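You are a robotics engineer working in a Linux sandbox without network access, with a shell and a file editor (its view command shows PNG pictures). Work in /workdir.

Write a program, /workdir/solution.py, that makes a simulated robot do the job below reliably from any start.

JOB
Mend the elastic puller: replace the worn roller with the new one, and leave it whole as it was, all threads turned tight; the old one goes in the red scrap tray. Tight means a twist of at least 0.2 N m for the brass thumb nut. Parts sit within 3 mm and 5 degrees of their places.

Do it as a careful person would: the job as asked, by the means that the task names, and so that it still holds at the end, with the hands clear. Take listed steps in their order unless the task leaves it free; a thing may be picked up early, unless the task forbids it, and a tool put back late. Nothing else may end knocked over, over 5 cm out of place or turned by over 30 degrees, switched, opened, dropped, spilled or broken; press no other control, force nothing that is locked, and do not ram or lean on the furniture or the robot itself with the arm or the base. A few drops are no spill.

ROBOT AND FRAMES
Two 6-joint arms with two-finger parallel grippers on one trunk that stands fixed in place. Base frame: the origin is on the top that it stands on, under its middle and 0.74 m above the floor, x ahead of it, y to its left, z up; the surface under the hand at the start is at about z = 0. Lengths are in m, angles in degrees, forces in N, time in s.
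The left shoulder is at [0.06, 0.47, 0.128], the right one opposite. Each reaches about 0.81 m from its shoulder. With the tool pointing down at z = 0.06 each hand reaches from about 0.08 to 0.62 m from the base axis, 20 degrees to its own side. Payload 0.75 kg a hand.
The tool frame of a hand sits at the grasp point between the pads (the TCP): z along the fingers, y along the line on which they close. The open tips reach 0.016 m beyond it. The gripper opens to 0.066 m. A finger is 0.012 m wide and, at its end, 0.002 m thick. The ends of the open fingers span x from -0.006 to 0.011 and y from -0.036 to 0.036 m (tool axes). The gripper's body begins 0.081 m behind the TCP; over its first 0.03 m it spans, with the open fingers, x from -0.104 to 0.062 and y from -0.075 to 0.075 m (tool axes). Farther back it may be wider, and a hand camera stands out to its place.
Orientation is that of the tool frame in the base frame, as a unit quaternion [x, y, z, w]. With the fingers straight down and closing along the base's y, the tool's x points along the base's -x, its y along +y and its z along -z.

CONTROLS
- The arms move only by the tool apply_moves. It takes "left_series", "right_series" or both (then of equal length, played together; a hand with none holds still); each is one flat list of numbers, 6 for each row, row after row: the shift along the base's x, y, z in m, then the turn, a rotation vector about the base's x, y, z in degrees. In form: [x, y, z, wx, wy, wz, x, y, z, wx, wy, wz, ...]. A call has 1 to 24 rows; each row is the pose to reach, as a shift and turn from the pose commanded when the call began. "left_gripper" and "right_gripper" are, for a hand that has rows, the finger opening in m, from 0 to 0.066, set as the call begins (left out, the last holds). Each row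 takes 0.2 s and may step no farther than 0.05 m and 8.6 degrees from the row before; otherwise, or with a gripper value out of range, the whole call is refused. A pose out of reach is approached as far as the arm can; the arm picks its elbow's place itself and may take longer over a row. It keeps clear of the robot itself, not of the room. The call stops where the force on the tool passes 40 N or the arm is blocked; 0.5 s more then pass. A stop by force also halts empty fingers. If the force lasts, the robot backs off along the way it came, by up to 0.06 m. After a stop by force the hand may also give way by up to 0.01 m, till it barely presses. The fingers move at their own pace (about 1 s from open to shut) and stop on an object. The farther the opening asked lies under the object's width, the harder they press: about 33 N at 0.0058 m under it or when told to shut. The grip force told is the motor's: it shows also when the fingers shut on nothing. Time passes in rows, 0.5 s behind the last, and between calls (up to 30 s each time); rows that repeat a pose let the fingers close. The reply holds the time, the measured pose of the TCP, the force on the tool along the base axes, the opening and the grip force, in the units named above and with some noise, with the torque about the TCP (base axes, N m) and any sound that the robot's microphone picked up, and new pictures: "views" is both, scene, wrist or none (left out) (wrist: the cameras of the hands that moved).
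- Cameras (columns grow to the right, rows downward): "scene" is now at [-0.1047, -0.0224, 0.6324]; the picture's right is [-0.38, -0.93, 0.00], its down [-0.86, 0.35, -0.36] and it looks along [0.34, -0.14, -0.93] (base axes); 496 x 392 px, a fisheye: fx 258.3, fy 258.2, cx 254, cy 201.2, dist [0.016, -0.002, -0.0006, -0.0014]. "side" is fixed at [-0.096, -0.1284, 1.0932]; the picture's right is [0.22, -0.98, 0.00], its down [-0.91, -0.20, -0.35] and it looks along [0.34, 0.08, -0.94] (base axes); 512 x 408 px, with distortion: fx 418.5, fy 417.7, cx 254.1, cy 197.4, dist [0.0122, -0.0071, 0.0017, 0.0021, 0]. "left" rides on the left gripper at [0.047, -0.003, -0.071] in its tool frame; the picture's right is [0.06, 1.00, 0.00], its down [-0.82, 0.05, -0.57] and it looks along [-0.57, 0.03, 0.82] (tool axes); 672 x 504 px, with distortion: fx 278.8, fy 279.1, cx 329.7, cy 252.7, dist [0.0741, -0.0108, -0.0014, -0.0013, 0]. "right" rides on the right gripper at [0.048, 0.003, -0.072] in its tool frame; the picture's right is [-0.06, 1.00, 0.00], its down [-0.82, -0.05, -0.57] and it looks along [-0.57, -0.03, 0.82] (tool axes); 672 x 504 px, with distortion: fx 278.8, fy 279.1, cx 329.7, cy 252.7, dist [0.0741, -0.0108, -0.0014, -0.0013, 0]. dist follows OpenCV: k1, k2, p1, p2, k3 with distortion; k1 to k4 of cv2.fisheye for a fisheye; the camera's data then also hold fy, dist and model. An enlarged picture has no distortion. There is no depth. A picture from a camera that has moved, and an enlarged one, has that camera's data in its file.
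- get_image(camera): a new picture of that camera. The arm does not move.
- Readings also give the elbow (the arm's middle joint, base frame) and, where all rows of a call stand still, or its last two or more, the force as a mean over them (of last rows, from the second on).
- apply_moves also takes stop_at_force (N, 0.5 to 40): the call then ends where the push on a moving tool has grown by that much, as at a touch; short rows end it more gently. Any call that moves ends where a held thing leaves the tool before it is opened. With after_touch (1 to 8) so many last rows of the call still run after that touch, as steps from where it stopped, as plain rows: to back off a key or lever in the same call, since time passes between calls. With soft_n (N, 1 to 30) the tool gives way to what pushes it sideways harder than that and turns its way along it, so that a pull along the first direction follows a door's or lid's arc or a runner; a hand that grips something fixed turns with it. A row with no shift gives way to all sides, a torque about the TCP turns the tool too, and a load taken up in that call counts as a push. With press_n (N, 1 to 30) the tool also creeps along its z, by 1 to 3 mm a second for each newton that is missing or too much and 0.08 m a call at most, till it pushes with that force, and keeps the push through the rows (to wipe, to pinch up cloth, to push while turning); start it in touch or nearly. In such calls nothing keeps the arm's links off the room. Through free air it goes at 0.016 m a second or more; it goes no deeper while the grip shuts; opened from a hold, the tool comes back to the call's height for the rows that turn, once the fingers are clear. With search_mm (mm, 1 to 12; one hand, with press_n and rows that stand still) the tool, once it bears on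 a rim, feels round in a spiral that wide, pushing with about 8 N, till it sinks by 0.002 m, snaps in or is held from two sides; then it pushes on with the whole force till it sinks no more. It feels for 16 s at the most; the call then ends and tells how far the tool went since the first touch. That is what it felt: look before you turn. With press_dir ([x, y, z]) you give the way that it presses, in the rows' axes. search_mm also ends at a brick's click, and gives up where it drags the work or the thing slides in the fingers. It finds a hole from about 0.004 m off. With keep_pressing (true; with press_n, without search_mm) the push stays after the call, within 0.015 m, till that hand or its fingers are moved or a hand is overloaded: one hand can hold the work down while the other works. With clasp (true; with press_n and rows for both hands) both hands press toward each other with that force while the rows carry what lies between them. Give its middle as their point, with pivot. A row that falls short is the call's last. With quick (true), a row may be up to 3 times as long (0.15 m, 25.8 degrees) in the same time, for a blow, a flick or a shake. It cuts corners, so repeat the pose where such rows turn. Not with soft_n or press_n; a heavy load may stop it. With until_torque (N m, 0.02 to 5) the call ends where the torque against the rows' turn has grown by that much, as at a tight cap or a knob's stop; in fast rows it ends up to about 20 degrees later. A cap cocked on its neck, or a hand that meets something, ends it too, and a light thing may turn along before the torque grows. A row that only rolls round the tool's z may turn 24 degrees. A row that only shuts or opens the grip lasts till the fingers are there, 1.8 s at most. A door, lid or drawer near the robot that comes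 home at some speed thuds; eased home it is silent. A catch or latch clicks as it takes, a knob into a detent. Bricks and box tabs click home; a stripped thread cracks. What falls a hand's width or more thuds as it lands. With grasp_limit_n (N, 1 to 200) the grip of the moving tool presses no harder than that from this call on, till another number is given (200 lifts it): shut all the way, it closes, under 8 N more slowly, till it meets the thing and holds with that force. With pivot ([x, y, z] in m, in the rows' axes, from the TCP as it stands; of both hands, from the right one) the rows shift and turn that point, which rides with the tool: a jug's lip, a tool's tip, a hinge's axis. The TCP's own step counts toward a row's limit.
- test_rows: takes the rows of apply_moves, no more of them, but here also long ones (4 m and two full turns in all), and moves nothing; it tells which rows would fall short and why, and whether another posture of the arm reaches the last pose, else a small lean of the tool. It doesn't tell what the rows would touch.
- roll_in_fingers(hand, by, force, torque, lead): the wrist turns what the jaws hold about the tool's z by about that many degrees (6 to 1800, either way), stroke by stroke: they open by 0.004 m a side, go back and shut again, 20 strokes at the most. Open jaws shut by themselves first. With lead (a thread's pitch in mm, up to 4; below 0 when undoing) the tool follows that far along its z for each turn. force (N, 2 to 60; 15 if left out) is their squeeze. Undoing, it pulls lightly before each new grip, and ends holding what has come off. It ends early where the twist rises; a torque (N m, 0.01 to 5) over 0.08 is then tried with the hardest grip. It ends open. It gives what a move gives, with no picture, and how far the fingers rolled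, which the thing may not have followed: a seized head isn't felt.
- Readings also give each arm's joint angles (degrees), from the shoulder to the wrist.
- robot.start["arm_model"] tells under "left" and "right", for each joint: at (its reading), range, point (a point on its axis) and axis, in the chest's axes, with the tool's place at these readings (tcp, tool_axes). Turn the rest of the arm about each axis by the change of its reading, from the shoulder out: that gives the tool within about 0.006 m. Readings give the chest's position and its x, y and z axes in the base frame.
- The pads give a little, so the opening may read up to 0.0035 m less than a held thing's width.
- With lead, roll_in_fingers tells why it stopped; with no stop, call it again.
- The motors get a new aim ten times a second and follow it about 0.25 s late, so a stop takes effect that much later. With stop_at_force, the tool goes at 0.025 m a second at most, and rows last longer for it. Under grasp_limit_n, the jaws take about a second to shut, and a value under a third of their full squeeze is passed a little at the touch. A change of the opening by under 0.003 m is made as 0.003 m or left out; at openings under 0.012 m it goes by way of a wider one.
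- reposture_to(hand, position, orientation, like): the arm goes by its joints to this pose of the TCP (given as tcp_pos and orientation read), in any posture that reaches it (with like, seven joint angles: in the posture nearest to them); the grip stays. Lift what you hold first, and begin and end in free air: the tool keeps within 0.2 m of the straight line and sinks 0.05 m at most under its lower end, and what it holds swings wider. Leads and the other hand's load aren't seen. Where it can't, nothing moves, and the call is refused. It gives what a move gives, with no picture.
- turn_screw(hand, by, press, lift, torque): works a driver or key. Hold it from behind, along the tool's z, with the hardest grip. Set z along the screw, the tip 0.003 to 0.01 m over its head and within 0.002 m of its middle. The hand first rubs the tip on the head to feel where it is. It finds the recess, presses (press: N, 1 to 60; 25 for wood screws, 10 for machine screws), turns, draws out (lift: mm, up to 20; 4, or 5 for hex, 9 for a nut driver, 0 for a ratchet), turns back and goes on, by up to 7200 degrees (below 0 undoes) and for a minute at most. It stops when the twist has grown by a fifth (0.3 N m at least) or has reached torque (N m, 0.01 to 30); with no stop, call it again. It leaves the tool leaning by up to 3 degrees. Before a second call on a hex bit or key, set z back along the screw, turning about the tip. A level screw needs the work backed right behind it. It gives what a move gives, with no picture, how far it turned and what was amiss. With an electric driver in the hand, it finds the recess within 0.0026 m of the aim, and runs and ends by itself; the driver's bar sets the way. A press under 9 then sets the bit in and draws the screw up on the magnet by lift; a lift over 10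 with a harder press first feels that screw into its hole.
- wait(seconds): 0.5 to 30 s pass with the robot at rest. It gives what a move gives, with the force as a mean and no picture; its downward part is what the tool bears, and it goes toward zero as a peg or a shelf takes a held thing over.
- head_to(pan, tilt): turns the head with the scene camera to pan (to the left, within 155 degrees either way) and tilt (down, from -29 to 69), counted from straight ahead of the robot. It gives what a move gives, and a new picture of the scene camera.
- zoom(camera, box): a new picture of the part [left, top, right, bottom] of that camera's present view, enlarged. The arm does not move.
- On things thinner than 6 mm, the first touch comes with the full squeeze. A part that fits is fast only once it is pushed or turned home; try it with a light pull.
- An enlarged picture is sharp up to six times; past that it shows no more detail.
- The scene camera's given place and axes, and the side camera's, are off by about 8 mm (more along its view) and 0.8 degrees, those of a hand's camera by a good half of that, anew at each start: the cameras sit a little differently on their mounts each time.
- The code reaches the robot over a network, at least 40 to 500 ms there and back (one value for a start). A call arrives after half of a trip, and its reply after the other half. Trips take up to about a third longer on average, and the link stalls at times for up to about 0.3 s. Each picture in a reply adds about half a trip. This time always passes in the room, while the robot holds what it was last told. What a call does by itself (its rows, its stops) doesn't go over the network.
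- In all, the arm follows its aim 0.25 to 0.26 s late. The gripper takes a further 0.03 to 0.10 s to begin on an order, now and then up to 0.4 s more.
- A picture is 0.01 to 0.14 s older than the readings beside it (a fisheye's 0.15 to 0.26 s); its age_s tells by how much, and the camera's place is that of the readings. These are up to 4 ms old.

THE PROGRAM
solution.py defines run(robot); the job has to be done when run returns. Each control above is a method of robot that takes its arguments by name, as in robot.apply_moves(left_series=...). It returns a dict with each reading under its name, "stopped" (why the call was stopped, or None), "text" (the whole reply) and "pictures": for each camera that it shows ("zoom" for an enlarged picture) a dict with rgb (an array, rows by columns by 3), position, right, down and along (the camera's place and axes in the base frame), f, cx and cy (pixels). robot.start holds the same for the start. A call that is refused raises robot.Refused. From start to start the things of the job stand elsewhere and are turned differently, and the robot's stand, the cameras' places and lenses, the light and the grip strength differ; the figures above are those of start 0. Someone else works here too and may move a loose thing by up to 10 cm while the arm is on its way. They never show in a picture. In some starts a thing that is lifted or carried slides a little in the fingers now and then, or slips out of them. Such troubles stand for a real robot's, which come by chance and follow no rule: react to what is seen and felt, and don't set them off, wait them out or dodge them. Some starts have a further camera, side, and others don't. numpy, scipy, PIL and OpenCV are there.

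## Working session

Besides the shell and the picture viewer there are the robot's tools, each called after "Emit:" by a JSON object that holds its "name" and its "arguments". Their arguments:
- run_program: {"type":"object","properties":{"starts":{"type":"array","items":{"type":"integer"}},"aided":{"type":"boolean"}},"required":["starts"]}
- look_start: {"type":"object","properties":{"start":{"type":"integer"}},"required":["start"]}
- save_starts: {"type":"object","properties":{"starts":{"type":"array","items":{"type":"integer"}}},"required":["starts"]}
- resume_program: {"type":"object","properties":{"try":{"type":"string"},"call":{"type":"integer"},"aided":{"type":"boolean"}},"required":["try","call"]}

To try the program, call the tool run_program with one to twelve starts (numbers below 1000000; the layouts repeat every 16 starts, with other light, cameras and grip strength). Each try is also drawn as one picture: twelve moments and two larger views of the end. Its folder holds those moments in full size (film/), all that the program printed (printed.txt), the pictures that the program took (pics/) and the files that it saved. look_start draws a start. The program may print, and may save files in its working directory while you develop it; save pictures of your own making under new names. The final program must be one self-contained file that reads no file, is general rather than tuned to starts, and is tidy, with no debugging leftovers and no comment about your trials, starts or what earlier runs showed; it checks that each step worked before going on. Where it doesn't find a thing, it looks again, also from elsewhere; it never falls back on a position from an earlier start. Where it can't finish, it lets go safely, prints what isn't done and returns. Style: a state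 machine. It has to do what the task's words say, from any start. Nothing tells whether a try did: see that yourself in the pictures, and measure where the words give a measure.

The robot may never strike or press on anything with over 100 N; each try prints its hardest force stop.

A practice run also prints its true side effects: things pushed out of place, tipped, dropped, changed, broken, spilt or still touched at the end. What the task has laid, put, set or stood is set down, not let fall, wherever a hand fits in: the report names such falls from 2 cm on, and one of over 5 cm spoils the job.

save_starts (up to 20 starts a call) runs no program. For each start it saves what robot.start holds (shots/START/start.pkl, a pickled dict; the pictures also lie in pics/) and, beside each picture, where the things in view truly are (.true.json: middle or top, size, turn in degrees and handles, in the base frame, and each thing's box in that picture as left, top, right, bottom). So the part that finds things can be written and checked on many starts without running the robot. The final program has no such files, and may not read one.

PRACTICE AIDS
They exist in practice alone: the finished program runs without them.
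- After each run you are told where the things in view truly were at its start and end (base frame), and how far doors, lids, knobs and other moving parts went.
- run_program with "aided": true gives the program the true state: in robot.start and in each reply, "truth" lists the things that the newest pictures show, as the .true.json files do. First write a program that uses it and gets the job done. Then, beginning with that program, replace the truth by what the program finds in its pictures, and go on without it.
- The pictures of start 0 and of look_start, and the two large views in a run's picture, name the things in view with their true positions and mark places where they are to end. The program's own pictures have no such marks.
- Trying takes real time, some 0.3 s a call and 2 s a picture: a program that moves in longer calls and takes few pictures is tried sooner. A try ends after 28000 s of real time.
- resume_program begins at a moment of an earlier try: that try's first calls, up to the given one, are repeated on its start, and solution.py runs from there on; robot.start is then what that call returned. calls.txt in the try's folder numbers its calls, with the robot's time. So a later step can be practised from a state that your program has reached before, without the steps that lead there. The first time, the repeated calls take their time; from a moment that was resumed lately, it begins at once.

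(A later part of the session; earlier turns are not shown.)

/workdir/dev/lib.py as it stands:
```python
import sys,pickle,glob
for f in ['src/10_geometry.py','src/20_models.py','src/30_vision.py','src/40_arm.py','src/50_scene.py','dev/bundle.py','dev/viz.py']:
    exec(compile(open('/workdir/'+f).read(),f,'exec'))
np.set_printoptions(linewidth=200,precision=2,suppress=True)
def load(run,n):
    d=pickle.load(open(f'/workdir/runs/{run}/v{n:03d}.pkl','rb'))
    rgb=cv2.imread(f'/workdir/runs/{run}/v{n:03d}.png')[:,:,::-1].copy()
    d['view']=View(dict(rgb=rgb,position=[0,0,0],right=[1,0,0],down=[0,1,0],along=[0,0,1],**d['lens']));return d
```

```bash
cd /workdir; sed -n 341,660p src/60_job.py
```

```text
    def calibrate(self):
        """Looks at the puller from several sides, to learn where the hand truly is."""
        hand, scene = self.hand, self.scene
        hand.calibration = Calibration(hand.chain, hand.calibration.told_seat, inv(self.guesses.pop(0)))
        hand.take_aim()
        hand.settle()
        self.travel(hand_down(-30, -20, 290, 0), 310)
        fingers = self.look_at_fingers()
        view = self.look(70, spins(range(-15, 16, 3)))
        for place in self.CALIBRATION_POSES:
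            if view.fit.share < 0.58:
                raise Setback("the puller was not recognised from close by")
            hand.glide(hand_down(*place))
            view = self.look(20)
        if not (self.look_at_fingers() or fingers):
            raise Setback("the fingers were not recognised")
        base = hand.calibration.base()
        scene.robot = Shape().cylinder(55, 0, 700, *base[:2, 3]).cylinder(95, 0, 220, *carry(base, hand.chain.points[1])[:2])
        self.calibrated = True
        return self.survey

    def survey(self):
        """Looks over the bench from high up, maps it and finds what lies about."""
        hand, scene, views = self.hand, self.scene, []
        if self.hold is None:
            hand.grip(WIDE_OPEN)
        wanted = [scene.tray] + [part for part in scene.parts[::-1] if not part.fitted and not self.carries(part)]
        for stations in self.STATIONS:
            for x, y, yaw in stations:
                self.travel(hand.calibration.base() @ hand_down(x, y, 305, yaw), 305)
                views.append(self.look(8))
            missing = scene.find(wanted, views)
            if not missing:
                return self.choose
        raise Setback(f"the {missing[0].name} was not found")

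    def carries(self, part):
        return self.hold is not None and part is self.part

    def choose(self):
        """Picks the next step from what is known of the parts."""
        scene = self.scene
        self.choices += 1
        if self.choices > self.MOST_CHOICES:
            return self.give_up
        if scene.tray.pose is None or any(not part.fitted and part.pose is None and not self.carries(part) for part in scene.parts):
            return self.survey
        scrapped = not self.worn.fitted and not self.carries(self.worn) and scene.in_tray(self.worn.pose, 12)
        due = next((part for part in self.order if not part.fast), None) if scrapped else None
        if self.hold is not None:
            return self.put_on if self.part is due and self.sits_well() else self.set_down
        if self.worn.fitted:
            self.part = next(part for part in scene.parts if part.fitted)
            return self.take_off
        if scrapped and due is None:
            return self.inspect
        self.part = due or self.worn
        if not self.part.fitted:
            return self.pick_up
        return self.tighten if due in self.nuts else self.press_wheel if due is self.wheel else self.take_off

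    # ------------------------------------------------------------ states: taking apart

    def take_off(self):
        hand, part = self.hand, self.part
        place = raised(part.home, part.lift)
        grasp = self.plan_grasp(part, place)
        self.travel(at_height(grasp, 175))
        hand.grip(part.opening)
        self.look()
        part.fast = False
        if part in self.nuts:
            self.unscrew()
        else:
            hand.go(grasp, 0.7, 0.8, step=8)
            self.close_on(part, place)
        clear = at_height(hand.tool, part.pin_top + 10 + part.grasp[1])
        if part is self.wheel:
            self.pull_wheel()
        if not self.slide(clear):
            raise Setback(f"the {part.name} does not come off")
        part.fitted = False
        self.rise()
        self.look_at_held()
        return self.choose

    def check_spot(self, place):
        """Looks at the held part and at where it is to go, and gives that place as it is now."""
        scene, view = self.scene, self.look_at_held()
        if self.part is self.worn:
            before = scene.tray.pose
            self.sight(scene.tray, view, 15)
            return pose((scene.tray.pose - before)[:3, 3]) @ place
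        if not scene.is_clear(view, self.part, place):
            raise Setback(f"something lies where the {self.part.name} was to go")
        return place

    def set_down(self):
        hand, part, place = self.hand, self.part, self.plan_setting_down()
        self.travel(raised(place, 130) @ inv(self.hold))
        place = self.check_spot(place)
        hand.glide(raised(place, 40) @ inv(self.hold))
        place = self.check_spot(place)
        hand.go(raised(place, 10) @ inv(self.hold), 1.5, 1.0, 1.0, step=10)
        if not self.slide(raised(place, -1) @ inv(self.hold), 12):
            raise Setback(f"the {part.name} met something on its way down")
        self.let_go()
        part.pose = part.left_at = place
        hand.glide(raised(hand.tool, 42), step=10)
        self.sight(part, self.look(), 15)
        return self.choose

    # ------------------------------------------------------------ states: putting together

    def pick_up(self):
        hand, part = self.hand, self.part
        self.travel(raised(self.plan_grasp(part, part.pose), 50))
        hand.grip(part.opening)
        self.sight(part, self.look(), 25)
        grasp = self.plan_grasp(part, part.pose)
        above = at_height(grasp, part.pose[2, 3] + part.height + TIP + 6)
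        hand.glide(at_height(grasp, hand.tool[2, 3]), above, step=10)
        before = part.pose
        self.sight(part, self.look(), 10)
        shift = part.pose @ inv(before) if part is self.bridge else pose((part.pose - before)[:3, 3])
        hand.go(raised(shift @ grasp, 1), 0.7, 0.8, step=6)
        place, part.pose = part.pose, None
        self.close_on(part, place)
        hand.glide(raised(hand.tool, 25), step=8)
        self.look_at_held()
        return self.choose

    def put_on(self):
        hand, part = self.hand, self.part
        if part in self.nuts:
            place = part.home @ upright(0, 0, 0, self.STROKE + hand.last_joint(part.home @ inv(self.hold)))
        else:
            place = self.plan_placing(part.home, self.keyed.get(part, self.ANY_TURN), 1.0)
        if place is None and part is self.bridge:
            place = self.plan_placing(part.home, [180], 1.0)
        if place is None:
            return self.set_down
        self.travel(at_height(place, part.pin_top + 22) @ inv(self.hold))
        self.line_up(place)
        if part in self.nuts:
            return self.screw_on
        self.dip(5)
        if part is self.wheel:
            return self.snap_on
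        if not self.slide(raised(place, -1.5) @ inv(self.hold)):
            raise Setback(f"the {part.name} stuck on its way down")
        self.let_go()
        part.fitted = True
        self.rise()
        lift = self.scene.lift_of(part, self.look())
        if lift is None or lift > self.SEATED:
            raise Setback(f"the {part.name} is not seen in its place")
        part.lift, part.fast = 0.0, True
        return self.choose

    def screw_on(self):
        """Sets the held nut on its stud and turns it until its thread has caught."""
        hand, part = self.hand, self.part
        self.dip(3)
        hand.roll(self.STROKE, until_torque=0.25)
        if self.comes_along():
            raise Setback(f"the thread of the {part.name} did not catch")
        self.let_go()
        part.fitted, part.lift = True, 6.4
        return self.tighten

    def tighten(self):
        """Runs a nut down its stud stroke by stroke, and turns it tight."""
        hand, part = self.hand, self.part
        if norm(hand.tool[:2, 3] - part.home[:2, 3]) > 4 or hand.tool[2, 3] > 160:
            self.travel(hand_down(*part.home[:2, 3], 175, 60))
            hand.grip(part.opening)
            self.look()
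            hand.roll(-self.STROKE)
        drags = []
        for angle in (-7, -4, -1):
            hand.roll(angle - self.STROKE)
            drags.append(abs(hand.twist))
        for _ in range(13):
            self.grip_nut(-self.STROKE)
            twist = 0.0
            if part.lift > 1.5:
                hand.roll(self.STROKE, until_torque=0.25)
                drags.append(hand.twist)
            else:
                twist = self.turn_home(drags)
            part.lift = max(0.0, part.lift - STROKE_LEAD)
            self.let_go()
            if twist > 0.28:
                self.rise()
                lift = self.scene.lift_of(part, self.look())
                if lift is None or lift > self.SEATED:
                    raise Setback(f"the {part.name} is not seen in its place")
                part.lift, part.fast = 0.0, True
                return self.choose
        raise Setback(f"the {part.name} does not get tight")

    def snap_on(self):
        """Pushes the held wheel down its shaft until it snaps on."""
        hand, part = self.hand, self.part
        seated = part.home @ upright(0, 0, 0, yaw_of(hand.tool @ self.hold)) @ inv(self.hold)
        if not self.slide(raised(seated, 3)):
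            raise Setback(f"the {part.name} did not go onto the shaft")
        snapped = self.press(seated, 30)
        self.let_go()
        part.fitted, part.lift, part.fast = True, 0.0, snapped
        self.rise()
        return self.choose

    def press_wheel(self):
        """Presses a wheel that lies loose on its shaft home with the fingertips, and tries it with a light pull."""
        hand, part = self.hand, self.part
        grasp = self.plan_grasp(part, part.home)
        top = at_height(grasp, PULLER_TOP + TIP) @ pose((part.grasp[0] - PAD_X, 0, 0))
        self.travel(at_height(top, 175))
        self.look()
        hand.grip(6)
        hand.go(raised(top, 5), 0.7, 1.0, step=6)
        part.fast = self.press(top, 38)
        self.rise()
        if not part.fast:
            hand.grip(part.opening)
            hand.go(grasp, 0.7, 0.8, step=8)
            self.close_on(part, part.home)
            if self.comes_along():
                raise Setback(f"the {part.name} did not snap on")
            self.let_go()
            part.fast = True
            self.rise()
        return self.choose

    # ------------------------------------------------------------ states: trouble, and the end

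    def free_hand(self):
        """Gets the hand into free air. It keeps a part that comes along, and lets go of anything else."""
        hand, part = self.hand, self.part
        if hand.holds() and self.hold is not None and (self.underside() > part.pin_top + 3 or self.comes_along()):
            part.fitted, part.fast, part.pose = False, False, None
            self.slide(at_height(hand.tool, max(hand.tool[2, 3] + 1, min(hand.tool[2, 3] + 70, self.CRUISE - 10))))
        elif part is not None:
            self.let_go()
        self.rise()
        hand.take_aim()
        hand.settle()

    def recover(self):
        """After a setback: frees the hand and finds out where the part in question is now."""
        if not self.calibrated:
            return self.park_left_arm
        self.free_hand()
        if self.hold is not None:
            self.travel(pose((-40, -40 * (self.setbacks % 3), self.CRUISE + 5), self.hand.tool[:3, :3]))
            self.look_at_held()
        elif self.part is not None:
            if self.part is not self.worn or not self.new.fitted:
                self.look_at_pin(self.part)
            self.part.pose = None
        return self.choose

    def inspect(self):
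        """Checks that the parts on top sit in their places and that the worn roller lies in the tray."""
        scene = self.scene
        for self.part in (self.bridge, *self.nuts, self.wheel):
            self.look_at_pin(self.part)
            if not self.part.fast:
                raise Setback(f"the {self.part.name} is not in its place")
        self.part = None
        self.travel(self.plan_look(self.worn.pose))
        view = self.look()
        self.sight(scene.tray, view, 15)
        self.sight(self.worn, view, 15)
        return self.withdraw if scene.in_tray(self.worn.pose, 12) else self.choose

    def plan_look(self, place):
        tools = [hand_down(*place[:2, 3], 130, yaw) for yaw in range(-180, 180, 30)]
        best = self.roomiest(tools, [self.room(tool, self.worn) for tool in tools], 4.0)
        if best is None:
            raise Setback("there is no room to look into the tray")
        return tools[best]

    def give_up(self):
        """Puts down what the hand still holds."""
        if not self.calibrated:
            return self.report
        self.free_hand()
        if self.hold is not None:
            place = self.plan_setting_down()
            self.travel(raised(place, 20) @ inv(self.hold))
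            self.slide(raised(place, -3) @ inv(self.hold))
            self.let_go()
        return self.withdraw

    def withdraw(self):
        self.travel(self.hand.calibration.base() @ hand_down(280, -330, 305, 0), 305)
        return self.report

    def report(self):
        undone = [f"the {part.name} is not fast in its place" for part in self.order if not part.fast]
        if self.worn.fitted or self.worn.pose is None or not self.scene.in_tray(self.worn.pose):
            undone.append("the worn roller is not in the scrap tray")
        print("Not done: " + "; ".join(undone) + "." if undone else "The puller is mended.")


def run(robot):
    Job(robot).run()
```

```bash
cd /workdir; cat dev/hooks.py dev/off.py dev/anom.py dev/sub.py
```

```text
# ======== dev hooks
import pickle,os,sys,traceback,time
np.set_printoptions(linewidth=220,precision=2,suppress=True)
class Counted:
    def __init__(s,r,n=0): s._r=r;s.n=n;s.start=r.start;s.Refused=r.Refused
    def __getattr__(s,k):
        f=getattr(s._r,k)
        def g(**a):
            s.n+=1;r=f(**a)
            ex=[l for l in r['text'].split('\n') if l.startswith(('heard','stop'))]
            if ex or r['stopped']: print('  !call',s.n,k,ex,r['stopped'])
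            return r
        return g
def wrap_method(cls,name,after):
    f=getattr(cls,name)
    def g(s,*a,**k):
        r=f(s,*a,**k);after(s,r,*a,**k);return r
    g.__name__=name;setattr(cls,name,g)
DEV={}
def F(h): return 'F%s T%.2f w%.1f g%.0f'%(np.array(h.reply['right_ft_force']),h.reply['right_torque'][2],h.width,h.reply['right_finger_force'])
def _look(j,v,*a,**k):
    h=j.hand;n=j.robot.n;c=h.calibration
    cv2.imwrite(f'v{n:03d}.png',v.rgb[:,:,::-1])
    pickle.dump(dict(lens=dict(f=v.focal[0],fy=v.focal[1],cx=v.centre[0],cy=v.centre[1],dist=v.dist),tool=h.tool,seat=c.seat(),width=h.width,base=c.base(),seen=v.fit.seen,hold=j.hold,grasped=j.grasped,part=j.part and j.part.name,fitted=[p.fitted for p in j.scene.parts],poses=[p.pose for p in j.scene.parts+[j.scene.tray]],tint=j.scene.tint),open(f'v{n:03d}.pkl','wb'))
    print('  look',n,'%.2f n%d'%(v.fit.share,v.fit.count),'res',(inv(v.fit.seen)@inv(c.seat())-h.tool)[:3,3],'at',h.tool[:3,3],'yaw %.0f'%yaw_of(h.tool))
wrap_method(Job,'look',_look)
FITS=[];_search=search
def search(*a,**k):
    f=_search(*a,**k);FITS.append(f);del FITS[:-3];return f
def _held(j,v,*a):
    slid=j.grasped is j.hold;f=FITS[-1 if slid else -2]
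    print('  held %.2f'%f.share,j.hold[:3,3],'vs grasp',motion_to(j.grasped,j.hold)/[1,1,1,DEG,DEG,DEG],'w%.1f'%j.hand.width,'n %d/%d lean %.1f'%(FITS[-2].count,FITS[-1].count,180-tilt_of(j.hold)),'\n  * SLID' if slid else '')
wrap_method(Job,'look_at_held',_held)
wrap_method(Scene,'lift_of',lambda s,r,p,v: print('  lift',p.name,r))
wrap_method(Job,'slide',lambda j,r,g,*a: print('  slide',r,'miss',(j.hand.tool-g)[:3,3],F(j.hand)))
wrap_method(Job,'dip',lambda j,r,d: print('  dip %.1f'%d,(j.hand.tool@j.hold)[:3,3],F(j.hand)))
wrap_method(Job,'line_up',lambda j,r,*a: print('  lined',(j.hand.tool@j.hold)[:3,3],'tilt %.1f'%tilt_of(j.hand.tool@j.hold),F(j.hand)))
wrap_method(Job,'close_on',lambda j,r,*a: print('  grip',j.hand.tool[:3,3],F(j.hand)))
wrap_method(Job,'comes_along',lambda j,r,*a: print('  along',r,j.hand.tool[:3,3],F(j.hand)))
wrap_method(Job,'survey',lambda j,r: print('  found',[(t.name,t.pose[:3,3].round(),round(yaw_of(t.pose))) for t in j.scene.loose()]))
wrap_method(Job,'calibrate',lambda j,r: print('  cal',j.hand.calibration.errors/Calibration.UNITS,j.hand.bias/DEG,j.hand.band/DEG))
wrap_method(Job,'turn_home',lambda j,r,d: print('  turn_home %.2f drag %.2f j6 %.0f'%(r,np.median(d),j.hand.joints[5]/DEG),j.hand.tool[:3,3],F(j.hand)))
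wrap_method(Hand,'shake',lambda h,r,wiggle=0: print('  shake %.1f'%(wiggle/DEG),h.tool[:3,3],F(h)))
wrap_method(Hand,'drive',lambda h,r,*a,**k: abs(h.push)>7 and print('  push',h.tool[:3,3],F(h)))
_locate=Scene.locate
def locate(s,thing,view,guess,shift,radius,**k):
    p,f=_locate(s,thing,view,guess,shift,radius,**k)
    if np.max(shift)!=8: print('  locate',thing.name,'%.2f n%d'%(f.share,f.count),p[:3,3],'d',(p-guess)[:3,3],'yaw %.1f'%yaw_of(p))
    return p,f
Scene.locate=locate
_go=Hand.go
def go(h,goal,*a,**k):
    n=h.robot.n;r=_go(h,goal,*a,**k)
    if not r or h.robot.n-n>10: print('  go',r,h.robot.n-n,(h.tool-goal)[:3,3])
    return r
Hand.go=go
def checkpoint(j):
    r=j.robot;st=j.state;j.robot=j.hand.robot=None;j.state=st.__name__;rep=j.hand.reply;j.hand.reply=None;b=j.scene.built;j.scene.built={}
    class P(pickle.Pickler):
        def persistent_id(s,o): return o.__name__ if isinstance(o,type) and globals().get(o.__name__) is o and o.__module__==Job.__module__ else None
        def reducer_override(s,o):
            if type(o).__module__==Job.__module__ and not isinstance(o,type) and hasattr(o,'__dict__') and not callable(o): return (object.__new__,(type(o),),o.__dict__)
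            return NotImplemented
    with open(f'c{r.n:04d}.pkl','wb') as f: P(f).dump(j)
    j.robot=j.hand.robot=r;j.state=st;j.hand.reply=rep;j.scene.built=b
def restore(robot,run,n):
    class U(pickle.Unpickler):
        def persistent_load(s,k): return globals()[k]
    j=U(open(f'/workdir/runs/{run}/c{n:04d}.pkl','rb')).load()
    j.robot=j.hand.robot=Counted(robot,n);j.state=getattr(j,j.state);j.hand.reply=robot.start
    return j
def run(robot):
    out=sys.stdout;sys.stdout=open('log.txt','w',buffering=1)
    try:
        j=restore(robot,*RESUME) if RESUME else Job(Counted(robot))
        if 'patch' in globals(): patch(j)
        t=time.time()
        while j.state:
            checkpoint(j);print('==',j.robot.n,j.state.__name__,j.part and j.part.name,'t=%.0f real %.0f'%(j.hand.reply['clock'],time.time()-t))
            if j.state.__name__ in STOP: break
            j.step()
        print('== END',j.robot.n,'setbacks',j.setbacks)
    except Exception: traceback.print_exc(file=sys.stdout);print('CRASH',traceback.format_exc()[-300:],file=out)
    finally: sys.stdout=out
exec(open('/workdir/dev/lib.py').read())
exec(compile(open('/workdir/src/60_job.py').read(),'60','exec'))
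exec(open('/workdir/dev/w3.py').read().split("exec(open('/workdir/dev/lib.py').read())")[1].split("if __name__")[0])
def job(run,n):
    class U(pickle.Unpickler):
        def persistent_load(s,k): return globals()[k]
    return U(open(f'/workdir/runs/{run}/c{n:04d}.pkl','rb')).load()
def mapim(s,k=3):
    im=np.zeros((*s.bare.shape,3),np.uint8);im[s.bare]=(60,120,60);im[s.heights>12]=(200,0,0);im[...,2]=s.heights.clip(0,255)
    im[s.footprints(0)]=(255,255,255)
    return cv2.resize(im[::-1,::-1],None,fx=k,fy=k,interpolation=cv2.INTER_NEAREST)
import sys,re,glob,numpy as np
# prints only unusual lines of the logs
for run in sys.argv[1:]:
  for f in sorted(glob.glob(f'/workdir/runs/{run}*/log.txt')):
    print('####',f.split('/')[-2]);state=''
    for l in open(f):
        l=l.rstrip();v=[float(x) for x in re.findall(r'-?\d+\.?\d*',l)]
        show=False
        if l.startswith('== END'): print('  ',l,state[state.find('t='):])
        elif l.startswith('=='): state=l
        elif l.startswith('  held'): show=v[0]<0.6 or max(map(abs,v[4:7]))>1.3 or max(map(abs,v[7:10]))>1.5
        elif l.startswith('  locate'): show=v[0]<0.62 or max(map(abs,v[5:8]))>3.5
        elif l.startswith('  slide False'): show=True
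        elif l.startswith('  go False'): show=max(map(abs,v[1:3]))>0.9 or abs(v[3])>2
        elif l.startswith('  !call'): show='pop' not in l and 'snap' not in l
        elif l.startswith('  turn_home'): show=0<v[0]<0.33
        elif l.startswith('  shake'): show=v[0]>2
        elif not l.startswith('  '): show=True
        elif l.startswith('  *'): show=True
        if show: print('  ',state[3:state.find('t=')],'|',l[:170])
def sub(p,*pairs):
    p='/workdir/'+p
    s=open(p).read()
    for a,b in pairs:
        assert s.count(a)==1,(p,a,s.count(a))
        s=s.replace(a,b)
    open(p,'w').write(s)
```

```bash
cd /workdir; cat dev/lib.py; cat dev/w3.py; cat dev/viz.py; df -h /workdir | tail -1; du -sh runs
```

```text
import sys,pickle,glob
for f in ['src/10_geometry.py','src/20_models.py','src/30_vision.py','src/40_arm.py','src/50_scene.py','dev/bundle.py','dev/viz.py']:
    exec(compile(open('/workdir/'+f).read(),f,'exec'))
np.set_printoptions(linewidth=200,precision=2,suppress=True)
def load(run,n):
    d=pickle.load(open(f'/workdir/runs/{run}/v{n:03d}.pkl','rb'))
    rgb=cv2.imread(f'/workdir/runs/{run}/v{n:03d}.png')[:,:,::-1].copy()
    d['view']=View(dict(rgb=rgb,position=[0,0,0],right=[1,0,0],down=[0,1,0],along=[0,0,1],**d['lens']));return d
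exec(open('/workdir/dev/lib.py').read())
def scene_of(d):
    s=Scene();s.tint=d['tint']
    for p,f,q in zip(s.parts,d['fitted'],d['poses']): p.fitted=f;p.pose=q
    s.tray.pose=d['poses'][-1]
    v=d['view'];tool=inv(d['seat']);v.camera=d['tool']@d['seat']
    v.fingers=[(finger_bulk(d['width']),tool,1.5)]
    part=next((p for p in s.parts if p.name==d['part']),None)
    v.covers=v.fingers+([] if d['hold'] is None else [(part.shape,tool@d['hold'],2.0)])
    return s,v,part
def crop(v,fit,s=3,pad=25):
    px=fit.outline.pixels;c=(px.min(0)+px.max(0))/2;r=int(max((px.max(0)-px.min(0)).max()/2+pad,40))
    x0=int(np.clip(c[0]-r,0,v.width-2*r if v.width>2*r else 0));y0=int(np.clip(c[1]-r,0,max(v.height-2*r,0)))
    return draw(v,[(px,fit.hits)],(x0,y0,x0+2*r,y0+2*r),240/r)
if __name__=='__main__':
  ims=[]
  for run,n in (('022_start21',413),('022_start22',783),('022_start17',382)):
    s,v,part=scene_of(d:=load(run,n))
    fit=search(v,part.shape,inv(d['seat'])@d['grasped'],spread((1.5,1.5,.5),(.5,.5,3)),8,v.fingers);print(fit.share);ims.append(crop(v,fit))
  for run,n,k in (('022_start23',59,0),('022_start24',851,0),('022_start21',334,7)):
    s,v,part=scene_of(d:=load(run,n));t=(s.parts+[s.tray])[k]
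    p,fit=s.locate(t,v,t.pose,(5,5,.7),15,spin=6);print(fit.share,p[:3,3],t.pose[:3,3]);ims.append(crop(v,fit))
  sheet(ims,3)
import cv2, numpy as np
def draw(view,items,box=None,s=3,gamma=0.7):
    """items: list of (pixels, hits or None)"""
    x0,y0,x1,y1=box or (0,0,view.width,view.height)
    im=view.rgb[y0:y1,x0:x1]; im=(255*(im/255.)**gamma).astype(np.uint8)
    im=np.ascontiguousarray(cv2.resize(im,None,fx=s,fy=s,interpolation=cv2.INTER_CUBIC))
    for px,h in items:
        for i,(u,v) in enumerate(px):
            c=(0,255,255) if h is None else ((0,255,0) if h[i]>0.3 else (255,0,0))
            if abs(u)<5000 and abs(v)<5000: cv2.circle(im,(int(((u-x0+.5)*s-.5)*16),int(((v-y0+.5)*s-.5)*16)),14 if s>1.5 else 8,c,-1,cv2.LINE_AA,4)
    return im
def sheet(ims,cols,out='/tmp/m.png'):
    h=max(i.shape[0] for i in ims);w=max(i.shape[1] for i in ims)
    M=np.zeros((h*((len(ims)+cols-1)//cols),w*cols,3),np.uint8)
    for k,i in enumerate(ims): M[k//cols*h:k//cols*h+i.shape[0],k%cols*w:k%cols*w+i.shape[1]]=i
    cv2.imwrite(out,M[:,:,::-1])
def ticks(im,box,s,step=20):
    x0,y0,x1,y1=box
    for x in range(-(-x0//step)*step,x1,step):
        X=int((x-x0+.5)*s); cv2.line(im,(X,0),(X,8),(255,0,0)); cv2.putText(im,str(x),(X-12,20),0,.4,(255,0,0))
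    for y in range(-(-y0//step)*step,y1,step):
        Y=int((y-y0+.5)*s); cv2.line(im,(0,Y),(8,Y),(255,0,0)); cv2.putText(im,str(y),(10,Y+4),0,.4,(255,0,0))
    return im
/dev/vda        252G  7.5G   74G  10% /
6.0G	runs
```

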